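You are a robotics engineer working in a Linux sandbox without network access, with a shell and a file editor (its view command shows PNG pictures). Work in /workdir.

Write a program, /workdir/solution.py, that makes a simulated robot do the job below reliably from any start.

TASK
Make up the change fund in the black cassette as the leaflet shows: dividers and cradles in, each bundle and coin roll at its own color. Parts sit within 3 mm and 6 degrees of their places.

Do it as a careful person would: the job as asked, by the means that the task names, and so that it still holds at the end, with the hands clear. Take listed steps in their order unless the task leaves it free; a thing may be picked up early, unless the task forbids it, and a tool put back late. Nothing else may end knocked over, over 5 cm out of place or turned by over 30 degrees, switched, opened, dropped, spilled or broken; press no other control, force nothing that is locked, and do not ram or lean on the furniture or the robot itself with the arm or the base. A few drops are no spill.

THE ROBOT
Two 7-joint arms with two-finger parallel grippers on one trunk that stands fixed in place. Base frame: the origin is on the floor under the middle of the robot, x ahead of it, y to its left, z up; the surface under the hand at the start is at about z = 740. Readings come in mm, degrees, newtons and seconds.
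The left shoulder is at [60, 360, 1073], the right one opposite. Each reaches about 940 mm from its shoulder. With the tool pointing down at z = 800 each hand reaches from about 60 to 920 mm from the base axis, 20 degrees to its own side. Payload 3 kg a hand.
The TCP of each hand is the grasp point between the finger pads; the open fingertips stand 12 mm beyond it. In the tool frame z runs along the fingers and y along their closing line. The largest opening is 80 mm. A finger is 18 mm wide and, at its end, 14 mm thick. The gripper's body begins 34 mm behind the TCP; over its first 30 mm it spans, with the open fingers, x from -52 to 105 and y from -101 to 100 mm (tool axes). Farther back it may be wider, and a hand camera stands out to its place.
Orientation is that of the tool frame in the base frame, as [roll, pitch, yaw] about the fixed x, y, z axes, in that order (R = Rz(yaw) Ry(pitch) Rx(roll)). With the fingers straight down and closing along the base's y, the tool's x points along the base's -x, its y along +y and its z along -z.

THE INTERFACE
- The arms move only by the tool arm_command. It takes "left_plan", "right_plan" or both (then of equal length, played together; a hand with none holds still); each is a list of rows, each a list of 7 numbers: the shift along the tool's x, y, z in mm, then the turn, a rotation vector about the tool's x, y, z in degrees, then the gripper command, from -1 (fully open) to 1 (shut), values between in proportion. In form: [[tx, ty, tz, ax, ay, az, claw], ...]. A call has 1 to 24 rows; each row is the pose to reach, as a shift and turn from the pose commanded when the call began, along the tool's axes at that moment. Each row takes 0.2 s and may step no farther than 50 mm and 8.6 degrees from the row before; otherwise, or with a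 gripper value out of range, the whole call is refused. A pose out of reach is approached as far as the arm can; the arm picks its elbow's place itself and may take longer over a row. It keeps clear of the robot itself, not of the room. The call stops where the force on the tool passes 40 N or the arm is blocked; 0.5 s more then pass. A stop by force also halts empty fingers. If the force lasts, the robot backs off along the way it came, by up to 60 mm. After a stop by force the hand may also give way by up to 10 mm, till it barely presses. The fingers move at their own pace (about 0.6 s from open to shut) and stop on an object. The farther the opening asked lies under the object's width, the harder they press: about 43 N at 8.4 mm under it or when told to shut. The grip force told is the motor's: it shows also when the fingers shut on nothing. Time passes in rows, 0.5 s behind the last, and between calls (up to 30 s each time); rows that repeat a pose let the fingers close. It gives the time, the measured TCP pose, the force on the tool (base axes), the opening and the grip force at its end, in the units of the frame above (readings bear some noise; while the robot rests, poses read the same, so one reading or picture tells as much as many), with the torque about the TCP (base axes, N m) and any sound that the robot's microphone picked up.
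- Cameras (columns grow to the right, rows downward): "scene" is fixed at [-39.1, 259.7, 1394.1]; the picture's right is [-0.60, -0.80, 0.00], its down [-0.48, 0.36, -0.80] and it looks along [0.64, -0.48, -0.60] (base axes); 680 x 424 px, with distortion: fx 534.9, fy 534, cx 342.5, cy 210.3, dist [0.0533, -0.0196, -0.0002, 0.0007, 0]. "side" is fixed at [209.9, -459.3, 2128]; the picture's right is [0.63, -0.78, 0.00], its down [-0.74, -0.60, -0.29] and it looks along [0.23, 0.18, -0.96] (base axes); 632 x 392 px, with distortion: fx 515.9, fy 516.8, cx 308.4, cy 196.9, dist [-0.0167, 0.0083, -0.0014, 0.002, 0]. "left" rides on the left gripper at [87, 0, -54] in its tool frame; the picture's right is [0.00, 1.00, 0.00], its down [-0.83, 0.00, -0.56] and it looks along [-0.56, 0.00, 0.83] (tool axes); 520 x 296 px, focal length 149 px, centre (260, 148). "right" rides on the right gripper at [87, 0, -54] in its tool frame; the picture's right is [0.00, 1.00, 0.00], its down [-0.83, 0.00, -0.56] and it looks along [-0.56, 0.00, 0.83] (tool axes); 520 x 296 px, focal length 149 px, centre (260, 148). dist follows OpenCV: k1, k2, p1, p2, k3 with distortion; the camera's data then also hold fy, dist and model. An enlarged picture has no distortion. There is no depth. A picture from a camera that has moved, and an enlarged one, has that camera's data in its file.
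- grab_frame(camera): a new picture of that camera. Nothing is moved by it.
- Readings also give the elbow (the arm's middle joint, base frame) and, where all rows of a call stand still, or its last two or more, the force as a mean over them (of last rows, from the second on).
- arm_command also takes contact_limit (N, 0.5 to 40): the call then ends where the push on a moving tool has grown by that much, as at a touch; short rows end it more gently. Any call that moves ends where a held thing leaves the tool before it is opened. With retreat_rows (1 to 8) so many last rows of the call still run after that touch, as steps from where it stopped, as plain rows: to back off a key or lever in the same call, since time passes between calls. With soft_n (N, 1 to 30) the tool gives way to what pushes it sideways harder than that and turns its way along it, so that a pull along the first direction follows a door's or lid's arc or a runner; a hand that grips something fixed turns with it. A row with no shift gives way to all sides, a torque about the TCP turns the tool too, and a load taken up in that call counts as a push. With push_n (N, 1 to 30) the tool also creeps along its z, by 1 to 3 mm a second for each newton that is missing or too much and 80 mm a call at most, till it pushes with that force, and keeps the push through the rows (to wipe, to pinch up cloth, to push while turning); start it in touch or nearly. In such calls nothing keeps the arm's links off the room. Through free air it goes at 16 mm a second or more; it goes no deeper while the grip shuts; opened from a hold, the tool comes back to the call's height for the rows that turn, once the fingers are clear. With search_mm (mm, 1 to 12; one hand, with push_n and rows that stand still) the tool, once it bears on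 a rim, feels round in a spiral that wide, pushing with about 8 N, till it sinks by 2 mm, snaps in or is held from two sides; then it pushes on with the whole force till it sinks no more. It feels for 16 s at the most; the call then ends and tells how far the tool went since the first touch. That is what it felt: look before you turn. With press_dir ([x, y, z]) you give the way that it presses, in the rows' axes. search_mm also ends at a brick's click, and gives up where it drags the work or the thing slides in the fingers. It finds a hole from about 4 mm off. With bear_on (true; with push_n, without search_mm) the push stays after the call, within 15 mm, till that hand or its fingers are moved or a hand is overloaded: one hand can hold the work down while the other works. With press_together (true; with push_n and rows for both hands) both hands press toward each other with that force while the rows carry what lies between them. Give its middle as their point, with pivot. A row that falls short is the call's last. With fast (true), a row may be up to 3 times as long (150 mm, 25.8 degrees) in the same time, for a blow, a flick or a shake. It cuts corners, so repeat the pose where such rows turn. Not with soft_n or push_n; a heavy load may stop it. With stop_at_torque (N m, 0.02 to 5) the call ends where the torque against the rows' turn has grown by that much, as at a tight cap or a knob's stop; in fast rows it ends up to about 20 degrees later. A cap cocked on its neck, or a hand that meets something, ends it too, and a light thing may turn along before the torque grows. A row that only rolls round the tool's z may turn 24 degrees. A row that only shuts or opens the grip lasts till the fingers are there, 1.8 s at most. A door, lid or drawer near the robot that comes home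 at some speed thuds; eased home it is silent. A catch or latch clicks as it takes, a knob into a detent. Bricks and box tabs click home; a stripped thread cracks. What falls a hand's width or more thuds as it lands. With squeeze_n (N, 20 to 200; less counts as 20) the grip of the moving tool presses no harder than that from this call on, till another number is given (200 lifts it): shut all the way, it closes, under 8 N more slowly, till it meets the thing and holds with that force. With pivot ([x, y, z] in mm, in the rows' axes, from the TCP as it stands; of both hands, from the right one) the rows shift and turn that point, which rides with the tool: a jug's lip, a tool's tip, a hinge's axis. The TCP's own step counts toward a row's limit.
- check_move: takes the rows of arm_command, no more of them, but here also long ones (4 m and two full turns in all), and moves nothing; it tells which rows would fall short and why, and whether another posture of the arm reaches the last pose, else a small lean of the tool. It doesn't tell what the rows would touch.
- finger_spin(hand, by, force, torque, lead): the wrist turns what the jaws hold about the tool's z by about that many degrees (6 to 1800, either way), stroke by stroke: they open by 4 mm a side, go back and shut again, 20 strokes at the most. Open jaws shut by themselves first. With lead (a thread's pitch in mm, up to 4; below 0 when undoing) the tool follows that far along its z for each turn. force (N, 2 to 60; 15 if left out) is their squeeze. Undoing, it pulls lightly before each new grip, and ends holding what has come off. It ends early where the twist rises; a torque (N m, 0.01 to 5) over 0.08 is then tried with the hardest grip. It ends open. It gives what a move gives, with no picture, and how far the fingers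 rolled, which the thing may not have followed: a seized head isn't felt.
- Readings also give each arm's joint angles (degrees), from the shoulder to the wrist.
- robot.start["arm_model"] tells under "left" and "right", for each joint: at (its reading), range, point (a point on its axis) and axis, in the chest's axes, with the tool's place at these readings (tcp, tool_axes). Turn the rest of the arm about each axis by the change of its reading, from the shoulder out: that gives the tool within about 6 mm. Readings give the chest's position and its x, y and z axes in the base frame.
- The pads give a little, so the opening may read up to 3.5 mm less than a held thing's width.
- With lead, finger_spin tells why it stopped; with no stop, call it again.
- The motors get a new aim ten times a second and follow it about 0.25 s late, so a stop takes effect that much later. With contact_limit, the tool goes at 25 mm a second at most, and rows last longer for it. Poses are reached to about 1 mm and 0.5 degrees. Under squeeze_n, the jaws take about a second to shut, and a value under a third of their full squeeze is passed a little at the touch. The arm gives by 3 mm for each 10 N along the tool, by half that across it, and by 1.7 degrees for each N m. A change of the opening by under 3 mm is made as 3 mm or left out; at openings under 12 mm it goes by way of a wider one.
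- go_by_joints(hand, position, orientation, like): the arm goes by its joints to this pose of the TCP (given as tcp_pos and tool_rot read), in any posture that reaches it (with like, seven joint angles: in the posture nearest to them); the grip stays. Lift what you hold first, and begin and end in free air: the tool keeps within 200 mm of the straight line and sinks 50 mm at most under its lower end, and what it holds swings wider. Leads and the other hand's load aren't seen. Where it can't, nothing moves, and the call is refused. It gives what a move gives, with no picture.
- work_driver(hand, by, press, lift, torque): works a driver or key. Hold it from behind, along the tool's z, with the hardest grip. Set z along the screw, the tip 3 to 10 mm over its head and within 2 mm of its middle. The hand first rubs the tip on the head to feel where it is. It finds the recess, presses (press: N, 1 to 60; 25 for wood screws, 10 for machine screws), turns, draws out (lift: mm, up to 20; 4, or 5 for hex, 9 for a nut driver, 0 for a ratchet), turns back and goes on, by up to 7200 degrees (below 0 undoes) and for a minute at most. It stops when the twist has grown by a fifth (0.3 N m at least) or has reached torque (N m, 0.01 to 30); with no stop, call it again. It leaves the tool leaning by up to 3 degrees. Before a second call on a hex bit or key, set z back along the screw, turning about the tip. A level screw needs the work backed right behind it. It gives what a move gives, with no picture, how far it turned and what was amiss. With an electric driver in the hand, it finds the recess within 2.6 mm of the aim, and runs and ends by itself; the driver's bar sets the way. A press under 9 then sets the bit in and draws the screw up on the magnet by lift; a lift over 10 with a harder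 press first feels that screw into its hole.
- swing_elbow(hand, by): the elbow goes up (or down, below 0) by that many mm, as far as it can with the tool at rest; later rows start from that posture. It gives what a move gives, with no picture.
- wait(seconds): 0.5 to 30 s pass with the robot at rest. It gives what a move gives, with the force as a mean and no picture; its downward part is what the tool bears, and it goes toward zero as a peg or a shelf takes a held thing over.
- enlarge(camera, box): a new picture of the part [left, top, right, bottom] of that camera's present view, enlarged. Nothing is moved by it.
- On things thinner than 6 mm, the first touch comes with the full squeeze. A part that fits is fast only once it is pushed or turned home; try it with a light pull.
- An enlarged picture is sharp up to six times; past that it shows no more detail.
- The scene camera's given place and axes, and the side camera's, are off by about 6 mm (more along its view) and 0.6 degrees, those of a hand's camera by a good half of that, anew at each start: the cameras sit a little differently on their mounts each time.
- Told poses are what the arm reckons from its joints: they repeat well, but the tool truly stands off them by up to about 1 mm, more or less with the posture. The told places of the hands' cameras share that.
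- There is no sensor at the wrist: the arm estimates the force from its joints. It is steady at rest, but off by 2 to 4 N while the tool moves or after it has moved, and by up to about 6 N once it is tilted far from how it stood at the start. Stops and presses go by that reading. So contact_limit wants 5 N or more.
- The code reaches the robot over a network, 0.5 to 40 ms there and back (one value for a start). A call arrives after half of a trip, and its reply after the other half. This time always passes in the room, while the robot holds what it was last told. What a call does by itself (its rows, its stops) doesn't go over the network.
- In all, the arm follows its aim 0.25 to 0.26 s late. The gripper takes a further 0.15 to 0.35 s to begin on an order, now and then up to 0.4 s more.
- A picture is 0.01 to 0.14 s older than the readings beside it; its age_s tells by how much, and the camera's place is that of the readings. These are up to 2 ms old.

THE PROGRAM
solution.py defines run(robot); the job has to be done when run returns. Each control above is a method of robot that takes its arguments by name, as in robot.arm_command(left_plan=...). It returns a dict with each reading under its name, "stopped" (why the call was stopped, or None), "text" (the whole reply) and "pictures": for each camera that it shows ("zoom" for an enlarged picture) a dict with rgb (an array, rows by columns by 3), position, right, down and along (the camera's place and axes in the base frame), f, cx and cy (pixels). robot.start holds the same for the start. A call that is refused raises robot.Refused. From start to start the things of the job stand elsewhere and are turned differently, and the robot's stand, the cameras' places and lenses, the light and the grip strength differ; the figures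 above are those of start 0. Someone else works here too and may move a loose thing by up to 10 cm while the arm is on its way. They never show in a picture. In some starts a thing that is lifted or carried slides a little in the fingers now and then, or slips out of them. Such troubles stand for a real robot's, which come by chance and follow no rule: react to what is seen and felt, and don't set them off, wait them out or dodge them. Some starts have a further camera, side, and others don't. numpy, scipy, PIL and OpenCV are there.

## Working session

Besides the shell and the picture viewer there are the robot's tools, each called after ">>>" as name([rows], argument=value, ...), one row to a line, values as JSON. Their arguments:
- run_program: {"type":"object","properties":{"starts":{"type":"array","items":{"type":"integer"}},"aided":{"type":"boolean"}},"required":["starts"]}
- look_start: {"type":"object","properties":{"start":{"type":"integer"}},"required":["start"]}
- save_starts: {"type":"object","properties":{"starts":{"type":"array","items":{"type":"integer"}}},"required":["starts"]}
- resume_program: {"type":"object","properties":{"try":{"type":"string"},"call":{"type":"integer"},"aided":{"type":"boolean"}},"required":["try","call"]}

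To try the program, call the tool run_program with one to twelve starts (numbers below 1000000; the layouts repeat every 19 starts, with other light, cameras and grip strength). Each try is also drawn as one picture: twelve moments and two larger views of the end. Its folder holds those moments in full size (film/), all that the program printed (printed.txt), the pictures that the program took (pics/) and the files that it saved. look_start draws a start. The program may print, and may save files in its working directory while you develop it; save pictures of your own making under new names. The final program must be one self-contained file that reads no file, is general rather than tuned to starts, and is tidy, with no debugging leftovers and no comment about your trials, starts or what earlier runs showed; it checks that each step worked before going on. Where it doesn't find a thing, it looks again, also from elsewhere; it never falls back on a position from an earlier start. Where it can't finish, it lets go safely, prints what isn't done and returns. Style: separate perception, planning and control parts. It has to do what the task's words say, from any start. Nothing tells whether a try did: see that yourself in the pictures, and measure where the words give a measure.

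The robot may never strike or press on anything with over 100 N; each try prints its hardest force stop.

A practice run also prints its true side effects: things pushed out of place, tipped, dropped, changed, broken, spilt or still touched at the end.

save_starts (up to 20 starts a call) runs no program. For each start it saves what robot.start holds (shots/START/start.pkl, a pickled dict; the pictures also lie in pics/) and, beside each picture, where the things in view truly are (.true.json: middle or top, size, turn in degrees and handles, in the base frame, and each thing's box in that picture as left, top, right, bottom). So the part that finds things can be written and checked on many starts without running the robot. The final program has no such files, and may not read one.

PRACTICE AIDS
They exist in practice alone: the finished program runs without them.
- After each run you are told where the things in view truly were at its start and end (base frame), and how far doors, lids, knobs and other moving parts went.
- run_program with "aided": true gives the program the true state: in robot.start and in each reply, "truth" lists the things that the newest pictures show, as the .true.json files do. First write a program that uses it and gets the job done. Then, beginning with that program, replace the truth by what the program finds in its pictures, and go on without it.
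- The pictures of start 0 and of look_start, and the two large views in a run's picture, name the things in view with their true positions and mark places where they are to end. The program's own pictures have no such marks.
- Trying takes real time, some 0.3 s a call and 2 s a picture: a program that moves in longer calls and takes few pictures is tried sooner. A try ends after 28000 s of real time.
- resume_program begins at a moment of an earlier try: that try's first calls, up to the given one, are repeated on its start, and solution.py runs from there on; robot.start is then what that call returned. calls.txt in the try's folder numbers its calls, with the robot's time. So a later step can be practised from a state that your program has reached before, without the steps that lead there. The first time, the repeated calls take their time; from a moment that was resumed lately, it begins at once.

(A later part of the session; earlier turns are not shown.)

>>> run_program(starts=[1], aided=true)

```text
start 1: the program ran to its end; ended at 157 s after 114 calls; force stops 0; side effects: none; picture: runs/007_start1/film.png
truly, at the start (base frame, mm): bill divider middle [526.0, 157.0, 767.0], turned -7.0 degrees; bill divider middle [530.0, 194.0, 767.0], turned -7.0 degrees; bill divider middle [535.0, 232.0, 767.0], turned -7.0 degrees; one dollar bundle middle [545.0, 308.0, 778.0], turned -7.0 degrees; five dollar bundle middle [554.0, 383.0, 778.0], turned -7.0 degrees; ten dollar bundle middle [540.0, 270.0, 778.0], turned -7.0 degrees; twenty dollar bundle middle [549.0, 345.0, 778.0], turned -7.0 degrees; red coin cradle middle [628.0, -309.0, 753.0], turned -77.0 degrees; penny roll middle [760.0, -312.0, 755.0], turned -97.0 degrees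; blue coin cradle middle [626.0, -225.0, 753.0], turned -76.0 degrees; nickel roll middle [746.0, -415.0, 756.0], turned -97.0 degrees; green coin cradle middle [544.0, -439.0, 753.0], turned -49.0 degrees; dime roll middle [766.0, -261.0, 754.0], turned -97.0 degrees; orange coin cradle middle [464.0, -231.0, 753.0], turned 129.0 degrees; quarter roll middle [753.0, -363.0, 757.0], turned -97.0 degrees; change fund cassette middle [625.0, -30.0, 761.0], turned -90.0 degrees
truly, at the end (base frame, mm): bill divider middle [526.0, 157.0, 767.0], turned -7.0 degrees; bill divider middle [530.0, 194.0, 767.0], turned -7.0 degrees; bill divider middle [535.0, 232.0, 767.0], turned -7.0 degrees; one dollar bundle middle [545.0, 308.0, 778.0], turned -7.0 degrees; five dollar bundle middle [554.0, 383.0, 778.0], turned -7.0 degrees; ten dollar bundle middle [540.0, 270.0, 778.0], turned -7.0 degrees; twenty dollar bundle middle [549.0, 345.0, 778.0], turned -7.0 degrees; red coin cradle middle [628.0, -309.0, 753.0], turned -77.0 degrees; penny roll middle [760.0, -312.0, 755.0], turned -97.0 degrees; blue coin cradle middle [626.0, -225.0, 753.0], turned -76.0 degrees; nickel roll middle [746.0, -415.0, 756.0], turned -97.0 degrees; green coin cradle middle [544.0, -439.0, 753.0], turned -49.0 degrees; dime roll middle [766.0, -261.0, 754.0], turned -97.0 degrees; orange coin cradle middle [464.0, -231.0, 753.0], turned 129.0 degrees; quarter roll middle [753.0, -363.0, 757.0], turned -97.0 degrees; change fund cassette middle [625.0, -30.0, 761.0], turned -90.0 degrees
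 0.35 -0.68  0.58  0.09  0.04  0.  ]
    [ 0.55  0.02 -0.12 -0.11  0.14 -0.1 ][ 0.45 -0.08 -0.12 -0.11  0.14 -0.1 ]
    [ 0.05 -0.28 -0.12 -0.01  0.04  0.1 ][ 0.05 -0.18 -0.12 -0.01  0.04  0.1 ]
    [-0.15  0.02  0.28  0.09 -0.06 -0.1 ][-0.15  0.22  0.08  0.09 -0.06 -0.2 ]
    [ 0.15  0.82 -0.42 -0.01  0.04  0.2 ][ 0.05  0.82 -0.42 -0.01  0.04  0.2 ]
arrive [ 0.35 -0.38 -0.42 -0.11 -0.06  0.1 ]
    [ 0.45 -0.08 -0.42 -0.11 -0.16  0.1 ][ 0.45 -0.08 -0.42 -0.11 -0.16  0.1 ]
    [0.05 0.02 0.18 0.19 0.34 0.1 ][-0.05  0.02  0.18  0.19  0.34  0.1 ]
    [-0.25  0.32  0.38 -0.01 -0.06  0.1 ][-0.35  0.32  0.38 -0.01 -0.06  0.1 ]
    [ 0.25 -0.48 -0.12 -0.21 -0.36 -0.4 ][ 0.35 -0.38 -0.12 -0.21 -0.26 -0.4 ]
arrive [-0.05 -0.38  0.28  0.19  0.14  0.  ]
    [ 0.25 -0.08 -0.22 -0.01  0.24  0.  ][ 0.25 -0.08 -0.12 -0.01  0.24 -0.1 ]
    [ 0.45 -0.08 -0.02 -0.01 -0.16  0.3 ][ 0.35 -0.08 -0.12 -0.01 -0.16  0.2 ]
    [ 0.15  0.62  0.18 -0.01  0.04 -0.3 ][-0.05  0.52  0.08 -0.01 -0.06 -0.4 ]
    [-0.65  0.02 -0.02 -0.21  0.14 -0.2 ][-0.65  0.02 -0.02 -0.21  0.14 -0.2 ]
depth 3.6267667521575504 thickness 14.48925206418446 [ 1.6 -1.8  1. ] stopped in row 4 (left hand): the force on the tool changed by as much as was asked; the commanded pose now lies on the row's line, as far along as the tool got
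depth 7.926450433991704 thickness 14.589969591295306 [ 0.6 -1.6 -1.3] stopped in row 4 (left hand): the force on the tool changed by as much as was asked; the commanded pose now lies on the row's line, as far along as the tool got
depth 13.326727975810059 thickness 14.490887101419991 [ 1.4 -1.2 -0.4] stopped in row 24 (left hand): the force on the tool changed by as much as was asked; the commanded pose now lies on the row's line, as far along as the tool got
depth 17.325317601542906 thickness 14.391524937643089 [ 0.4 -1.4 -0.5] stopped in row 5 (left hand): the force on the tool changed by as much as was asked; the commanded pose now lies on the row's line, as far along as the tool got
depth 22.726630471006956 thickness 18.192486071170073 [ 0.4 -1.5  2.4] stopped in row 23 (left hand): the force on the tool changed by as much as was asked; the commanded pose now lies on the row's line, as far along as the tool got
depth 27.525275106740537 thickness 21.093273268301523 [-0.5 -0.8  2.4] stopped in row 19 (left hand): the force on the tool changed by as much as was asked; the commanded pose now lies on the row's line, as far along as the tool got
[-0.1  -0.18  0.22 -0.03  0.01 -0.02]
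```

```bash
cd /workdir; cat runs/006_start1/printed.txt | head -18
```

```text
cat: runs/006_start1/printed.txt: No such file or directory
```

```bash
cd /workdir; cat runs/007_start1/printed.txt | head -26; tail -32 runs/007_start1/calls.txt | tr '\n' ';'
```

```text
[ 85.99   0.5  -52.95 -26.86 -26.83  87.04] [ 86.51  -0.1  -53.55 -26.81 -26.76  86.98]
[627.24 -35.16 734.22] 0.8390191897654584
None
None
fell short
None
[624.47 -30.2  738.71   0.01   0.16  -0.  ] [ 2.25 -0.52 -7.19  0.11  0.35  0.3 ]
arrive [ 0.25  0.12 -0.72 -0.11 -0.06 -0.2 ]
    [-0.25  0.32 -0.42 -0.11 -0.06  0.1 ][-0.25  0.32 -0.52 -0.11 -0.06  0.1 ]
    [ 0.45  0.42  0.18  0.09 -0.16 -0.3 ][ 0.45  0.52  0.28  0.09 -0.16 -0.3 ]
    [ 0.05 -0.38  0.28 -0.21  0.34  0.21][ 0.05 -0.28  0.18 -0.21  0.34  0.21]
    [-0.15 -0.38 -0.42  0.09  0.24 -0.1 ][-0.15 -0.18 -0.32  0.09  0.24 -0.1 ]
arrive [ 0.35 -0.18 -0.02  0.09  0.14  0.  ]
    [-0.15  0.12 -0.42  0.09  0.14  0.  ][ 0.05  0.32 -0.32  0.09  0.14  0.  ]
    [-0.05  0.22  0.48 -0.11  0.24 -0.1 ][ 0.05  0.02  0.38 -0.11  0.14 -0.2 ]
    [ 0.25 -0.38 -0.62  0.09 -0.26  0.2 ][ 0.25 -0.38 -0.62  0.09 -0.36  0.2 ]
    [ 0.35  0.22  0.28 -0.01 -0.06  0.  ][ 0.35  0.12  0.28 -0.01 -0.06  0.  ]
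arrive [ 0.25  0.32  0.28  0.09  0.04 -0.1 ]
    [ 0.25 -0.08 -0.12  0.09  0.04  0.  ][ 0.35 -0.08 -0.22  0.09  0.04  0.  ]
    [ 0.05 -0.08 -0.02 -0.11 -0.16  0.2 ][-0.05  0.02 -0.12 -0.11 -0.16  0.2 ]
    [ 0.25 -0.18  0.28  0.09  0.04 -0.2 ][ 0.25 -0.08  0.28  0.09  0.04 -0.2 ]
    [-0.05  0.62 -0.02 -0.01  0.04 -0.1 ][-0.05  0.72 -0.02 -0.01  0.04 -0.1 ]
arrive [ 0.35 -0.68  0.58  0.09  0.04  0.  ]
    [ 0.55  0.02 -0.12 -0.11  0.14 -0.1 ][ 0.45 -0.08 -0.12 -0.11  0.14 -0.1 ]
    [ 0.05 -0.28 -0.12 -0.01  0.04  0.1 ][ 0.05 -0.18 -0.12 -0.01  0.04  0.1 ]
    [-0.15  0.02  0.28  0.09 -0.06 -0.1 ][-0.15  0.22  0.08  0.09 -0.06 -0.2 ]
83 105.1 s wait;84 106.0 s arm_command;85 106.9 s arm_command;86 108.1 s arm_command;87 113.4 s arm_command;88 114.8 s arm_command;89 115.8 s wait;90 116.7 s arm_command;91 117.7 s arm_command;92 118.8 s arm_command;93 124.3 s arm_command;94 125.4 s wait;95 126.1 s arm_command;96 127.0 s arm_command;97 128.2 s arm_command;98 133.5 s arm_command;99 135.0 s arm_command;100 136.0 s wait;101 136.9 s arm_command;102 137.9 s arm_command;103 139.0 s arm_command;104 144.1 s arm_command;105 145.1 s wait;106 145.8 s arm_command;107 146.8 s arm_command;108 147.9 s arm_command;109 152.3 s arm_command;110 153.3 s wait;111 154.1 s arm_command;112 155.6 s arm_command;113 156.6 s wait;114 156.6 s grab_frame;
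```

```bash
cd /workdir && ls && cat build.sh && cat src/0_head.py src/1_geometry.py src/2_models.py
```

```text
build.sh
col.py
core.py
dev.py
lib0.py
m_cas.py
m_cr.py
m_rack.py
m_roll.py
meas.py
mont.py
off.py
pics
runs
shots
show.py
solution.py
src
start0
t1.py
v
x1.py
#!/bin/bash
# build.sh [extra dev files...]
cd /workdir; cat src/[0-9]_*.py > core.py; cat core.py "$@" > solution.py
"""Makes up the change fund: dividers, cradles, coin rolls and bill bundles go into the cassette.

The file has five parts: geometry, models of the things, perception, planning and control,
followed by the job that ties them together. Lengths are in mm, angles in degrees, and
poses are 4 x 4 matrices in the robot's base frame unless their name says otherwise.
"""
import itertools
from dataclasses import dataclass, field
from functools import cached_property

import cv2
import numpy as np
from scipy.spatial.transform import Rotation


# ======================================================================================
# Geometry
# ======================================================================================

X, Y, Z = np.eye(3)


def pose(position=(0, 0, 0), turn=(0, 0, 0)):
    """The pose with this position and this rotation vector."""
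    result = np.eye(4)
    result[:3, :3] = Rotation.from_rotvec(np.asarray(turn, float), degrees=True).as_matrix()
    result[:3, 3] = position
    return result


def pose_from_axes(position, axes):
    result = pose(position)
    result[:3, :3] = Rotation.from_matrix(axes).as_matrix()
    return result


def inverse(frame):
    result = np.eye(4)
    result[:3, :3] = frame[:3, :3].T
    result[:3, 3] = -frame[:3, :3].T @ frame[:3, 3]
    return result


def transform(frame, points):
    return np.asarray(points, float) @ frame[:3, :3].T + frame[:3, 3]


def rotation_vector(matrix):
    return Rotation.from_matrix(matrix).as_rotvec(degrees=True)


def offset(start, end):
    """Shift and turn from start to end, along the axes of start."""
    step = inverse(start) @ end
    return np.concatenate([step[:3, 3], rotation_vector(step[:3, :3])])


def between(start, end, share):
    step = offset(start, end) * share
    return start @ pose(step[:3], step[3:])


def shifted(frame, shift):
    """The pose moved along the base axes."""
    return pose(shift) @ frame


def raised(frame, height):
    return shifted(frame, (0, 0, height))


def at_height(frame, z):
    return raised(frame, z - frame[2, 3])


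def heading(direction):
    return np.degrees(np.arctan2(direction[1], direction[0]))


def wrapped(angle):
    return (angle + 180) % 360 - 180


def unit(vectors):
    return vectors / np.maximum(np.linalg.norm(vectors, axis=-1, keepdims=True), 1e-9)


def grid(*axes):
    return np.array(list(itertools.product(*axes)), float)


def box(x, y, z):
    """A box as its lowest and its highest corner, from its extent along each axis."""
    return np.array([sorted(x), sorted(y), sorted(z)], float).T


def box_corners(corners):
    return grid(*corners.T)


def blocked(points, eye, boxes, margin):
    """Which points one of the boxes, grown by the margin, hides from the eye."""
    rays = (eye - points)[:, None]
    rays = np.where(np.abs(rays) < 1e-9, 1e-9, rays)
    low = (boxes[:, 0] - margin - points[:, None]) / rays
    high = (boxes[:, 1] + margin - points[:, None]) / rays
    enters, leaves = np.minimum(low, high).max(2), np.maximum(low, high).min(2)
    return ((enters < leaves) & (leaves > 0) & (enters < 1)).any(1)


def box_distance(points, boxes):
    """Distance of each point to the nearest box; below zero inside one."""
    excess = np.maximum(boxes[:, 0] - points[:, None], points[:, None] - boxes[:, 1])
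    outside = np.linalg.norm(np.maximum(excess, 0), axis=2)
    return (outside + np.minimum(excess.max(2), 0)).min(1)


# ======================================================================================
# Models of the things and of the hand
# ======================================================================================

TABLE_Z = 740.0
HUES = {"red": 0, "orange": 22, "yellow": 49, "green": 141, "blue": 225, "purple": 261}
COLORS = tuple(HUES)

CASSETTE_FLOOR = 12.0
CASSETTE_TRAY = 22.0
CASSETTE_WALL = 42.0
SLOT_YS = (75.0, 104.0, 46.0)
BAY_YS = (118.5, 89.5, 60.5, 31.5)
POCKETS = ((48.5, -95.0), (48.5, -27.0), (-48.5, -95.0), (-48.5, -27.0))
CRADLE_FLOOR = 14.6
ROLL_SIZES = {"red": (77.0, 19.55), "blue": (79.0, 21.7), "green": (69.0, 18.4), "orange": (71.0, 24.76)}

FINGERTIP = 12.0
FINGER_PROFILE = ((12.0, 14.0), (-6.0, 15.5), (-23.0, 25.5), (-34.0, 25.5))  # tool z, thickness
HAND_BODY = np.array([box((-24, 24), (-101, 101), (-110, -34)),
                      box((-52, -24), (-20, 20), (-80, -38)),
                      box((24, 105), (-18, 18), (-95, -44))])


@dataclass
class Edges:
    """Points along edges, each with its direction and the normals of the two faces that meet there."""
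    points: np.ndarray
    directions: np.ndarray
    normals: np.ndarray
    outline_only: np.ndarray

    @classmethod
    def along(cls, lines, spacing):
        rows = []
        for start, end, first, second, outline_only in lines:
            start, end = np.array(start, float), np.array(end, float)
            count = max(1, round(np.linalg.norm(end - start) / spacing))
            for share in (np.arange(count) + 0.5) / count:
                rows.append((start + share * (end - start), unit(end - start), (first, second), outline_only))
        return cls(*(np.array(column) for column in zip(*rows)))

    def facing(self, eyes):
        """Which points show as an edge from each eye, if nothing stands before them."""
        depth = (self.normals * self.points[:, None]).sum(2)
        first = eyes @ self.normals[:, 0].T > depth[:, 0]
        second = eyes @ self.normals[:, 1].T > depth[:, 1]
        return np.where(self.outline_only, first ^ second, first | second)


class Shape:
    """What a thing looks like and the room it takes, in its own frame: x along it, z up."""

    def __init__(self, kind, size, boxes, bold_lines, fine_lines, spots, color=None):
        self.kind, self.color = kind, color
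        self.size = np.array(size, float)
        self.boxes = np.array(boxes)
        self.bold = Edges.along(bold_lines, max(size) / 8)
        self.edges = Edges.along(bold_lines + fine_lines, max(2.5, max(size) / 70))
        self.spots, self.spot_normals = (np.array([spot[i] for spot in spots], float) for i in (0, 1))
        self.spot_labels = [spot[2] for spot in spots]

    def __str__(self):
        return f"{self.color} {self.kind}" if self.color else self.kind

    @cached_property
    def corners(self):
        return np.vstack([box_corners(corners) for corners in self.boxes])

    @cached_property
    def surface(self):
        return np.vstack([box_surface(corners, 6.0) for corners in self.boxes])


def line(start, end, first, second=None, outline_only=False):
    return start, end, first, first if second is None else second, outline_only


def rectangle_lines(x, y, z):
    corners = [(x[0], y[0], z), (x[1], y[0], z), (x[1], y[1], z), (x[0], y[1], z)]
    return [line(corners[i - 1], corners[i], Z) for i in range(4)]


def box_lines(corners):
    lines = []
    for axis in range(3):
        first, second = (axis + 1) % 3, (axis + 2) % 3
        for i, j in itertools.product((0, 1), repeat=2):
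            ends = corners.copy()
            ends[:, first], ends[:, second] = corners[i, first], corners[j, second]
            lines.append(line(*ends, np.eye(3)[first] * (2 * i - 1), np.eye(3)[second] * (2 * j - 1)))
    return lines


def box_surface(corners, spacing):
    counts = np.ceil((corners[1] - corners[0]) / spacing).astype(int) + 1
    points = grid(*(np.linspace(low, high, n) for low, high, n in zip(*corners, counts)))
    return points[(np.isclose(points, corners[0]) | np.isclose(points, corners[1])).any(1)]


def mirrored(lines, *axes):
    """The lines together with their mirror images across these axes."""
    for axis in axes:
        flip = 1 - 2 * axis
        lines = lines + [(a * flip, b * flip, m * flip, n * flip, only) for a, b, m, n, only in lines]
    return lines


def around(middle, half):
    return middle - half, middle + half


def cassette_shape():
    """The origin lies under its middle; the bill box is on the +y side, its color tabs at -x."""
    floor, tray, wall = CASSETTE_FLOOR, CASSETTE_TRAY, CASSETTE_WALL
    boxes = [box((-100, 100), (-135, 135), (0, floor)),
             box((-100, 100), (15, 23), (0, wall)), box((-100, 100), (127, 135), (0, wall)),
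             box((-3, 3), (-135, 15), (0, tray))]
    boxes += [box((-100, 100), y, (0, tray)) for y in ((-135, -115.5), (-74.5, -47.5), (-6.5, 15))]
    for side in (-1, 1):
        boxes += [box((94 * side, 100 * side), (-135, 15), (0, tray)),
                  box((88.5 * side, 100 * side), (15, 135), (0, wall))]
        boxes += [box((81 * side, 100 * side), around(y, 11.65), (0, wall - 1)) for y in BAY_YS]
    bold = mirrored([line((100, 15, wall), (100, 135, wall), Z, X),
                     line((100, -135, tray), (100, 15, tray), Z, X),
                     line((100, -135, 0), (100, 135, 0), -Z, X)], X)
    bold += [line((-100, 135, wall), (100, 135, wall), Z, Y), line((-100, 135, 0), (100, 135, 0), -Z, Y),
             line((-100, -135, tray), (100, -135, tray), Z, -Y), line((-100, -135, 0), (100, -135, 0), -Z, -Y)]
    fine = [line((-100, 15, wall), (100, 15, wall), Z, -Y)]
    spots = [((x, y, wall), Z, "dark") for x, y in grid((-60, 0, 60, 94), (19, 131))]
    spots += [((x, y, tray), Z, "dark") for x, y in grid((-70, 0, 70), (-126, -61, 4))]
    for x, y in POCKETS:
        bold += rectangle_lines(around(x, 35.05), around(y, 15.05), floor + 0.8)
        fine += rectangle_lines(around(x, 45.5), around(y, 20.5), tray - 1)
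        spots += [((x + dx, y, floor), Z, "vivid") for dx in (-20, 0, 20)]
    for y in BAY_YS:
        bold += rectangle_lines((-98, -85), around(y, 8.55), wall + 0.75)
        fine += mirrored([line((81, y - 8, wall - 1), (81, y + 8, wall - 1), Z)], X)
        spots += [((-91.5, y, wall), Z, "vivid")]
    return Shape("cassette", (200, 270, wall), boxes, bold, fine, spots)


def divider_shape():
    body, ridge = box((-80, 80), (-6, 6), (-22, 19)), box((-77, 77), (-3, 3), (-22, 22))
    tongues = box((-88, 88), (-2.5, 2.5), (-20, 17.6))
    bold = mirrored([line((-80, 6, 19), (80, 6, 19), unit(Y + Z), Y), line((-80, 6, -21), (80, 6, -21), -Z, Y)], Y)
    bold += mirrored([line((88, 2.5, -20), (88, 2.5, 17.6), X, Y), line((80, 6, -20), (80, 6, 19), X, Y),
                      line((80, 2.5, 17.6), (88, 2.5, 17.6), Z, Y), line((80, 0, 19), (80, 6, 19), Z, X),
                      line((88, 0, 17.6), (88, 2.5, 17.6), Z, X)], X, Y)
    fine = mirrored([line((0, 3, 22), (77, 3, 22), Z, unit(Y + Z)), line((77, 0, 22), (77, 3, 22), Z, unit(X + Z)),
                     line((77, 3, 22), (80, 6, 19), unit(X + Z), unit(Y + Z)),
                     line((88, 0, -20), (88, 2.5, -20), -Z, X), line((80, 2.5, -20), (88, 2.5, -20), -Z, Y)], X, Y)
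    spots = []
    for x, side in grid(np.linspace(-72, 72, 9), (-1, 1)):
        spots += [((x, 0, 22 * side), Z * side, "grey"), ((x, 6 * side, 8), Y * side, "grey")]
    return Shape("divider", (176, 12, 44), [body, ridge, tongues], bold, fine, spots)


def bundle_shape(color):
    body = box((-78, 78), (-5.4, 5.4), (-33, 33))
    band = mirrored([line((25, 0, 33), (25, 5.4, 33), Z), line((25, 5.4, 0), (25, 5.4, 33), Y)], X, Y, Z)
    spots = []
    for x, side in grid((-70, -50, -32, -19, -7, 7, 19, 32, 50, 70), (-1, 1)):
        label = color if abs(x) < 25 else "paper"
        spots += [((x, 0, 33 * side), Z * side, label)]
        spots += [((x, 5.4 * side, z), Y * side, label) for z in (-27, 27)]
    return Shape("bundle", (156, 10.8, 66), [body], box_lines(body) + band, [], spots, color)


def cradle_shape(color):
    length, diameter = ROLL_SIZES[color]
    end, side, floor = length / 2 + 1, diameter / 2 + 0.75, CRADLE_FLOOR - 13
    boxes = [box((-45, 45), (-20, 20), (-11, floor))]
    for i, j in grid((-1, 1), (-1, 1)):
        boxes += [box((16 * i, 45 * i), (side * j, 20 * j), (-11, 12.5)),
                  box((end * i, 45 * i), (-20, 20), (-11, 12.5))]
    bold = mirrored([line((17, 20, 13), (45, 20, 13), Z, Y), line((45, 0, 13), (45, 20, 13), Z, X),
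                     line((0, 20, -10.5), (45, 20, -10.5), -Z, Y), line((45, 0, -10.5), (45, 20, -10.5), -Z, X),
                     line((45, 20, -10.5), (45, 20, 13), X, Y), line((0, 20, floor), (16, 20, floor), Z, Y),
                     line((16, 20, floor), (16, 20, 12), -X, Y), line((16, side, 12), (16, 20, 12), Z, -X)], X, Y)
    fine = mirrored([line((16, side, 12), (end, side, 12), Z, -Y), line((end, 0, 12), (end, side, 12), Z, -X),
                     line((16, side, floor), (16, 20, floor), Z), line((16, side, floor), (16, side, 12), -X, -Y),
                     line((16, side, floor), (end, side, floor), Z), line((end, 0, floor), (end, side, floor), Z)], X, Y)
    spots = []
    for x, j in grid((-40, -22, 22, 40), (-1, 1)):
        spots += [((x, 16 * j, 13), Z, color), ((x / 2, 10 * j, floor), Z, color),
                  ((x, 20 * j, -4), Y * j, color), ((x, 20 * j, 8), Y * j, color), ((x, 14 * j, -13), -Z, color)]
    return Shape("cradle", (90, 40, 26), boxes, bold, fine, spots, color)


def roll_shape(color):
    length, diameter = ROLL_SIZES[color]
    half, radius, step = length / 2, diameter / 2, np.radians(15)

    def radial(angle):
        return np.array([0, np.cos(angle), np.sin(angle)])

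    bold, fine, spots = [], [], []
    for k, angle in enumerate(np.arange(24) * step):
        normal, before, after = radial(angle), radial(angle - step / 2), radial(angle + step / 2)

        def arc(x, r, *normals, outline_only=False):
            return mirrored([line(X * x + r * before, X * x + r * after, *normals, outline_only=outline_only)], X)

        bevel, flank = unit(normal + X), normal * radius
        bold += [line(flank - X * (half - 3), flank + X * (half - 3), before, after, True)]
        rims = arc(half - 1.2, radius, normal, bevel, outline_only=True)
        rims += arc(half, radius - 1.2, bevel, X, outline_only=True)
        rings = arc(0.777 * half, radius, normal)
        (fine if k % 2 else bold).extend(rims + rings)
        fine += arc(0.708 * half, radius, normal)
        if k % 3 == 0:
            spots += [(X * share * half + flank, normal, color) for share in (-0.88, -0.64, 0, 0.64, 0.88)]
    shape = Shape("roll", (length, diameter, diameter), [box((-half, half), around(0, radius), around(0, radius))],
                  bold, fine, spots, color)
    return shape


def leaflet_shape():
    """The origin is the middle of its lower edge; z runs up the sheet, which faces -x."""
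    width, height = 450.0, 320.0
    sheet = box((0, 3), around(0, width / 2), (0, height))
    corners = [(0, -width / 2, 0), (0, width / 2, 0), (0, width / 2, height), (0, -width / 2, height)]
    lines = [line(corners[i - 1], corners[i], -X) for i in range(4)]
    spots = [((0, y, z), -X, "white") for y, z in grid((-218, 218), (6, 80, 160, 240))]
    spots += [((0, y, 6), -X, "white") for y in (-140, -70, 0, 70, 140)]
    return Shape("leaflet", (3, width, height), [sheet], lines, [], spots)


def finger_boxes(opening):
    return np.array([box((-11, 11), (side * opening / 2, side * (opening / 2 + thickness)), (front, back))
                     for side in (-1, 1)
                     for (front, _), (back, thickness) in zip(FINGER_PROFILE, FINGER_PROFILE[1:])])


def finger_points(opening):
    depths, thicknesses = np.array(FINGER_PROFILE[::-1]).T
    points = []
    for side, x, z, share in grid((-1, 1), (-9, 0, 9), np.linspace(-34, FINGERTIP, 13), (0, 0.5, 1)):
        points.append((x, side * (opening / 2 + share * np.interp(z, depths, thicknesses)), z))
    return np.array(points)


HAND_BODY_POINTS = np.vstack([box_surface(corners, 9.0) for corners in HAND_BODY])


@dataclass(eq=False)
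class Thing:
    """A thing on the table, with its pose as last seen and, for a part, the pose it is to end in."""
    shape: Shape
    frame: np.ndarray = None
    place: np.ndarray = field(default=None, repr=False)

    def __str__(self):
        return str(self.shape)
```

```bash
cd /workdir && cat src/3_perception.py
```

```text
# ======================================================================================
# Perception
# ======================================================================================

EDGE_BINS = 8


@dataclass
class Camera:
    """What has been learnt about a hand camera: how it truly sits, and how it renders the table."""
    table_color: np.ndarray = None
    mount_error: np.ndarray = field(default_factory=pose)


class View:
    """A picture of a hand camera, with the state of that hand."""

    def __init__(self, picture, camera, tool, opening):
        self.rgb = np.asarray(picture["rgb"], np.float32)
        self.camera, self.tool, self.opening = camera, tool, opening
        self.told = pose_from_axes(picture["position"],
                                   np.column_stack([picture["right"], picture["down"], picture["along"]]))
        self.focal = picture["f"]
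        self.centre = np.array([picture["cx"], picture["cy"]]) - 0.5
        self.extent = np.array(self.rgb.shape[1::-1])

    @property
    def frame(self):
        return self.told @ self.camera.mount_error

    @property
    def eye(self):
        return self.frame[:3, 3]

    def pixels(self, in_camera):
        return self.centre + self.focal * in_camera[..., :2] / np.maximum(in_camera[..., 2:], 1.0)

    def project(self, points):
        return self.pixels(transform(inverse(self.frame), points))

    def on_plane(self, pixels, z):
        rays = np.column_stack([(pixels - self.centre) / self.focal, np.ones(len(pixels))]) @ self.frame[:3, :3].T
        return self.eye + rays * ((z - self.eye[2]) / np.minimum(rays[:, 2:], -1e-3))

    def lookup(self, pixels):
        """Row and column of each pixel, and whether it lies in the part that the hand leaves open."""
        whole = np.rint(pixels).astype(np.int32)
        columns = np.clip(whole[..., 0], 0, self.extent[0] - 1)
        rows = np.clip(whole[..., 1], 0, self.extent[1] - 1)
        return rows, columns, self.open_area[rows, columns]

    @cached_property
    def open_area(self):
        area = np.zeros(self.rgb.shape[:2], np.uint8)
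        area[3:-3, 3:-3] = 1
        for corners in [*finger_boxes(self.opening), HAND_BODY[0]]:
            corners = corners + [[-1.5, -1.5, -1.5], [1.5, 1.5, 2.0]]
            outline = np.clip(self.project(transform(self.tool, box_corners(corners))), -2e4, 2e4)
            cv2.fillConvexPoly(area, cv2.convexHull(outline.astype(np.int32)), 0)
        return area.astype(bool)

    @cached_property
    def labels(self):
        """Masks of the materials, judged against the color of the table."""
        relative = (cv2.GaussianBlur(self.rgb, (0, 0), 0.8) + 1) / self.camera.table_color
        hue, saturation, value = cv2.split(cv2.cvtColor(relative.astype(np.float32), cv2.COLOR_RGB2HSV))
        smooth = np.log(cv2.GaussianBlur(relative, (0, 0), 1.0))
        warm, cool = smooth[..., 0] - smooth[..., 1], smooth[..., 2] - smooth[..., 1]
        vivid = (saturation > 0.42) & (value > 0.25)
        nearest = np.abs(wrapped(hue[..., None] - np.array(list(HUES.values()), np.float32)))
        labels = {color: vivid & (nearest.argmin(2) == i) & (nearest[..., i] < 22) for i, color in enumerate(COLORS)}
        labels["vivid"] = vivid
        labels["dark"] = ~vivid & (value < 0.62)
        labels["grey"] = ~vivid & (cool > 0.06) & (cool < 0.25) & (warm < 0) & (warm > -0.15) & (value > 0.42)
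        labels["paper"] = ~vivid & (warm < -0.02) & (cool < 0.06) & (value > 0.4)
        labels["white"] = ~vivid & (value > 1.1)
        return labels

    @cached_property
    def edge_threshold(self):
        """The least step, in grey levels per pixel, that stands out from the grain."""
        smooth = cv2.GaussianBlur(self.rgb, (0, 0), 1.0)
        return max(0.9, 2.6 * float(np.median(np.linalg.norm(smooth[:, 2:] - smooth[:, :-2], axis=2))) / 2)

    @cached_property
    def edge_distances(self):
        """For each direction of an edge, the distance in pixels to the nearest such edge."""
        smooth = cv2.GaussianBlur(self.rgb, (0, 0), 0.9)
        dx, dy = (cv2.Sobel(smooth, cv2.CV_32F, *order) for order in ((1, 0), (0, 1)))
        strongest = (dx * dx + dy * dy).argmax(2)[..., None]
        dx, dy = (np.take_along_axis(slope, strongest, 2)[..., 0] for slope in (dx, dy))
        level = 80 * self.edge_threshold
        edges = cv2.Canny((10 * dx).astype(np.int16), (10 * dy).astype(np.int16), level, 1.8 * level, L2gradient=True)
        angle = np.arctan2(dx, -dy) / np.pi * EDGE_BINS
        maps = []
        for k in range(EDGE_BINS):
            alike = np.abs((angle - k + EDGE_BINS / 2) % EDGE_BINS - EDGE_BINS / 2) < 1.0
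            maps.append(cv2.distanceTransform((~((edges > 0) & alike)).astype(np.uint8), cv2.DIST_L2, 3))
        return np.array(maps)


def measure_table_color(view):
    """The commonest color where the picture shows the plane of the table before the robot."""
    points = grid(np.arange(380, 780, 8), np.arange(-560, 380, 8), [TABLE_Z])
    rows, columns, seen = view.lookup(view.project(points))
    colors = view.rgb[rows[seen], columns[seen]] + 1
    typical = np.median(colors, 0)
    return np.median(colors[np.abs(np.log(colors / typical)).max(1) < 0.25], 0)


def hidden_by(things, points, eye):
    hidden = np.zeros(len(points), bool)
    for thing in things:
        back = inverse(thing.frame)
        hidden |= blocked(transform(back, points), transform(back, eye), thing.shape.boxes, -0.3)
    return hidden


# ---- Rating many poses at once -------------------------------------------------------

def in_camera_frames(view, frames, points):
    """The points of a shape in the camera's axes for each pose, the poses there, and the eye in the shape's axes."""
    local = (inverse(view.frame) @ frames).astype(np.float32)
    placed = points.astype(np.float32) @ local[:, :3, :3].transpose(0, 2, 1) + local[:, None, :3, 3]
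    return placed, local, -np.einsum("kji,kj->ki", local[:, :3, :3], local[:, :3, 3])


def color_agreement(view, shape, frames, things=()):
    """For each pose, the share of the shape's surface that shows its own material."""
    placed, _, eyes = in_camera_frames(view, frames, shape.spots)
    rows, columns, seen = view.lookup(view.pixels(placed))
    facing = np.maximum((unit(eyes[:, None] - shape.spots) * shape.spot_normals).sum(2) - 0.15, 0)
    if things:
        seen &= np.array([~hidden_by(things, transform(frame, shape.spots), view.eye) for frame in frames])
    agrees = np.stack([view.labels[label][rows[:, i], columns[:, i]] for i, label in enumerate(shape.spot_labels)], 1)
    return (agrees * facing * seen).sum(1) / np.maximum((facing * seen).sum(1), 0.4 * facing.sum(1) + 1e-6)


def edge_agreement(view, shape, frames, reach):
    """For each pose, how near the shape's bold edges come to edges of the picture; reach is in mm."""
    edges = shape.bold
    placed, local, eyes = in_camera_frames(view, frames, edges.points)
    along = edges.directions.astype(np.float32) @ local[:, :3, :3].transpose(0, 2, 1)
    slope = along[..., :2] * placed[..., 2:] - placed[..., :2] * along[..., 2:]
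    bins = np.rint(np.arctan2(slope[..., 1], slope[..., 0]) / np.pi * EDGE_BINS).astype(np.int32) % EDGE_BINS
    rows, columns, seen = view.lookup(view.pixels(placed))
    facing = edges.facing(eyes)
    reach = np.maximum(reach * view.focal / np.maximum(placed[..., 2], 1.0), 2.0)
    near = np.maximum(1 - view.edge_distances[bins, rows, columns] / reach, 0)
    return (near * facing * seen).sum(1) / np.maximum((facing * seen).sum(1), 0.5 * facing.sum(1) + 1e-6)


def in_batches(rate, frames):
    return np.concatenate([rate(frames[i:i + 3000]) for i in range(0, len(frames), 3000)])


def extent_points(shape, frames):
    """Three points that tell apart the poses of a shape, whichever way round it lies."""
    spans = frames[:, :3, :3] * shape.size / 2
    return frames[:, :3, 3], spans


def most_promising(views, shape, frames, reach, count):
    """The poses that suit the pictures best, no two of them alike."""
    colors = np.mean([in_batches(lambda f: color_agreement(v, shape, f), frames) for v in views], 0)
    keep = np.flatnonzero(colors >= max(0.6 * colors.max(), 0.2))
    keep = keep[np.argsort(-colors[keep], kind="stable")[:60000]]
    if not len(keep):
        return []
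    frames = frames[keep]
    scores = np.mean([in_batches(lambda f: edge_agreement(v, shape, f, reach), frames) for v in views], 0)
    scores *= 0.5 + colors[keep]
    chosen = []
    while len(chosen) < count and scores.max() > 0:
        best = frames[scores.argmax()]
        chosen.append(best)
        scores[separation(shape, frames, best) < 1.2 * reach] = 0
    return chosen


def separation(shape, frames, other):
    """How far the shape's ends and sides lie apart in two poses, whichever way round it is turned."""
    frames = np.asarray(frames)
    axes = [0] if shape.kind == "roll" else [0, 1, 2]
    spans, others = (f[..., :3, axes] * shape.size[axes] / 2 for f in (frames, other))
    turned = np.minimum(np.linalg.norm(spans - others, axis=-2), np.linalg.norm(spans + others, axis=-2))
    return np.linalg.norm(frames[..., :3, 3] - other[:3, 3], axis=-1) + turned.max(-1)


# ---- Fitting one pose to the edges ---------------------------------------------------

@dataclass
class Prior:
    """How far a pose may stray from its guess: spreads in mm and degrees along the given axes."""
    spread: tuple
    axes: np.ndarray = field(default_factory=lambda: np.eye(3))


ON_SUPPORT = Prior((15, 15, 1.5, 0.7, 0.7, 10))
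ANYHOW = Prior((15, 15, 15, 15, 15, 15))


@dataclass
class Fit:
    frame: np.ndarray
    support: float
    color: float

    @property
    def quality(self):
        return self.support * min(1.0, self.color + 0.2)


@dataclass
class Matches:
    """Visible edge points of a shape and the picture's edges that were found near them."""
    view: View
    points: np.ndarray
    normals: np.ndarray
    targets: np.ndarray
    tried: int


def match_edges(view, shape, frame, reach, things):
    """Looks across each visible edge, as far as reach (mm), for the step in color that it makes."""
    edges, local = shape.edges, inverse(view.frame) @ frame
    eye = inverse(local)[:3, 3]
    placed = transform(local, edges.points)
    pixels = view.pixels(placed)
    chosen = np.flatnonzero(edges.facing(eye) & view.lookup(pixels)[2] & (placed[:, 2] > 15))
    if shape.kind != "roll":
        chosen = chosen[~blocked(edges.points[chosen], eye, shape.boxes, -0.6)]
    chosen = chosen[~hidden_by(things, transform(frame, edges.points[chosen]), view.eye)]
    points, pixels, placed = edges.points[chosen], pixels[chosen], placed[chosen]
    along = unit(view.pixels(placed + 0.1 * edges.directions[chosen] @ local[:3, :3].T) - pixels)
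    normals = along[:, ::-1] * [-1, 1]
    if not len(points):
        return Matches(view, points, normals, pixels, 0)

    reach = np.clip(reach * view.focal / placed[:, 2:], 1.3, 20)
    steps = np.arange(-np.ceil(reach.max()) - 3, np.ceil(reach.max()) + 3.5, 0.5)
    strips = pixels[:, None, None] + steps[:, None, None] * normals[:, None, None]
    strips = (strips + np.arange(-2, 3)[:, None] * along[:, None, None]).astype(np.float32).reshape(len(points), -1, 2)
    colors = cv2.remap(view.rgb, strips, None, cv2.INTER_CUBIC, borderMode=cv2.BORDER_REPLICATE)
    colors = colors.reshape(len(points), len(steps), 5, 3).mean(2)
    taps = np.arange(-4, 5, dtype=np.float32)
    taps = taps * np.exp(-taps ** 2 / 4)
    slope = np.linalg.norm(cv2.filter2D(colors, -1, 2 * taps[None] / (taps @ np.arange(-4, 5))), axis=2)
    left, middle, right = slope[:, :-2], slope[:, 1:-1], slope[:, 2:]
    peaks = (middle >= left) & (middle > right) & (middle > view.edge_threshold) & (np.abs(steps[1:-1]) <= reach)
    appeal = peaks * np.sqrt(middle) * np.exp(-(steps[1:-1] / reach) ** 2)
    found = np.flatnonzero(appeal.max(1) > 0)
    best = appeal.argmax(1)[found]
    left, middle, right = left[found, best], middle[found, best], right[found, best]
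    across = steps[best + 1] + 0.25 * (left - right) / (left - 2 * middle + right)
    return Matches(view, points[found], normals[found], pixels[found] + across[:, None] * normals[found], len(points))


def edge_residuals(matches, frame):
    """The misses in pixels, their slopes by the thing's and by the camera's pose, and the pixels to a mm."""
    view = matches.view
    arms = matches.points @ frame[:3, :3].T
    placed = transform(inverse(view.frame), arms + frame[:3, 3])
    misses = ((view.pixels(placed) - matches.targets) * matches.normals).sum(1)
    scale = view.focal / placed[:, 2]
    sideways = (matches.normals * placed[:, :2]).sum(1) / placed[:, 2]
    by_point = scale[:, None] * np.column_stack([matches.normals, -sideways])
    by_base = by_point @ view.frame[:3, :3].T
    by_thing = np.hstack([by_base, np.radians(np.cross(arms, by_base))])
    by_camera = -np.hstack([by_point, np.radians(np.cross(placed, by_point))])
    return misses, by_thing, by_camera, scale


def robust_weights(misses, scale, reach):
    return 1 / (1 + (misses / np.maximum(0.35 * reach * scale, 0.35)) ** 2)


def nudged(frame, step):
    """The pose shifted and turned about its own origin, along the base axes."""
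    result = pose(turn=step[3:]) @ frame
    result[:3, 3] = frame[:3, 3] + step[:3]
    return result


def departure(frame, guess):
    return np.concatenate([frame[:3, 3] - guess[:3, 3], rotation_vector(frame[:3, :3] @ guess[:3, :3].T)])


def fit_pose(views, shape, guess, prior, things=(), reaches=(4, 2.5, 1.5, 1.0, 0.6)):
    """Moves the guess till the shape's edges lie on those of the pictures."""
    axes = np.kron(np.eye(2), prior.axes)
    stiffness = axes @ np.diag(1 / np.square(prior.spread)) @ axes.T
    frame = guess
    for reach in reaches:
        found = [match_edges(view, shape, frame, reach, things) for view in views]
        for _ in range(3):
            normal, pull = stiffness.copy(), stiffness @ departure(frame, guess)
            for matches in found:
                misses, slopes, _, scale = edge_residuals(matches, frame)
                weights = robust_weights(misses, scale, reach) / max(1.0, reach) ** 2
                normal += slopes.T @ (slopes * weights[:, None])
                pull += slopes.T @ (misses * weights)
            frame = nudged(frame, -np.linalg.solve(normal, pull))
    hits = 0
    for matches in found:
        misses, _, _, scale = edge_residuals(matches, frame)
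        hits += (np.abs(misses) < np.maximum(0.4 * scale, 0.7)).sum()
    support = hits / max(sum(matches.tried for matches in found), 40)
    color = np.mean([color_agreement(view, shape, frame[None], things)[0] for view in views])
    return Fit(frame, support, color)


def best_fit(views, shape, frames, prior, things=(), reach=5.0, count=4):
    """The best of the fits that begin at the most promising of these poses, or None."""
    guesses = most_promising(views, shape, frames, reach, count) if len(frames) else []
    fits = [fit_pose(views, shape, guess, prior, things) for guess in guesses]
    return max(fits, key=lambda fit: fit.quality, default=None)


def calibrate(views, shape, frame, things=()):
    """Finds how the camera sits on its hand from several views of one thing; gives the thing's pose."""
    camera, guess = views[0].camera, frame
    spread = np.concatenate([(30, 30, 2, 0.2, 0.2, 10), (4, 4, 4, 0.4, 0.4, 0.4), np.full(3 * len(views), 0.2)])
    slips = np.zeros((len(views), 3))  # where the arm stands off its readings, view by view
    for reach in (5, 4, 3, 2, 1.5, 1.0, 0.7, 0.5):
        found = [match_edges(view, shape, shifted(frame, slip), reach, things) for view, slip in zip(views, slips)]
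        for _ in range(3):
            state = np.concatenate([departure(frame, guess), offset(np.eye(4), camera.mount_error), slips.ravel()])
            normal, pull = np.diag(1 / spread ** 2), state / spread ** 2
            for i, matches in enumerate(found):
                misses, by_thing, by_camera, scale = edge_residuals(matches, shifted(frame, slips[i]))
                slopes = np.hstack([by_thing, by_camera, np.kron(np.eye(len(views))[i], by_thing[:, :3])])
                weights = 3 * robust_weights(misses, scale, reach)
                normal += slopes.T @ (slopes * weights[:, None])
                pull += slopes.T @ (misses * weights)
            step = -np.linalg.solve(normal, pull)
            frame = nudged(frame, step[:6])
            camera.mount_error = camera.mount_error @ pose(step[6:9], step[9:12])
            slips += step[12:].reshape(-1, 3)
    return frame


# ---- Finding things ------------------------------------------------------------------

def spread_over(view, label, z, spacing, inside):
    """Places on a grid in the plane at z where the picture shows this material."""
    rows, columns = np.nonzero(view.labels[label] & view.open_area)
    points = view.on_plane(np.column_stack([columns, rows]), z)[:, :2]
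    return np.unique(np.rint(points[inside(points)] / spacing), axis=0) * spacing


def on_table(points):
    return (points[:, 0] > 230) & (points[:, 0] < 1050) & (np.abs(points[:, 1]) < 950)


def within(middle, radius):
    return lambda points: np.linalg.norm(points - middle[:2], axis=1) < radius


def laid_out(places, z, headings, rest=np.eye(4)):
    """Every pose with its origin at one of the places, turned to one of the headings."""
    turns = np.array([pose(turn=Z * angle) @ rest for angle in headings])
    frames = np.repeat(turns[None], len(places), 0)
    frames[:, :, :2, 3] = np.asarray(places).reshape(-1, 1, 2)
    frames[:, :, 2, 3] = z
    return frames.reshape(-1, 4, 4)


def find_cassette(view, shape):
    places = spread_over(view, "dark", TABLE_Z + CASSETTE_TRAY, 8, on_table)
    frames = laid_out(places, TABLE_Z, np.arange(0, 360, 5))
    return best_fit([view], shape, frames, Prior((15, 15, 6, 1, 1, 10)), reach=10)


def find_standing(views, shape, base_z, inside, things, count=4):
    """Looks for a part that stands the right way up with its bottom at base_z."""
    top = base_z + shape.size[2]
    level = top - CRADLE_FLOOR if shape.kind == "cradle" else top - 1
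    places = spread_over(views[0], shape.color or "grey", level, 3, inside)
    frames = laid_out(places, top - shape.size[2] / 2, np.arange(0, 180, 400 / shape.size[0]))
    return best_fit(views, shape, frames, ON_SUPPORT, things, count=count)


def read_colors(views, frame, places):
    """The color that the pictures show at each of these places of the cassette, or None."""
    colors = []
    for place in places:
        points = transform(frame, place + grid((-4, 0, 4), (-5, 0, 5), (0,)))
        votes = np.zeros(len(COLORS))
        for view in views:
            rows, columns, seen = view.lookup(view.project(points))
            votes += [(view.labels[color][rows, columns] & seen).sum() for color in COLORS]
        colors.append(COLORS[votes.argmax()] if votes.max() >= len(points) / 2 else None)
    return colors
```

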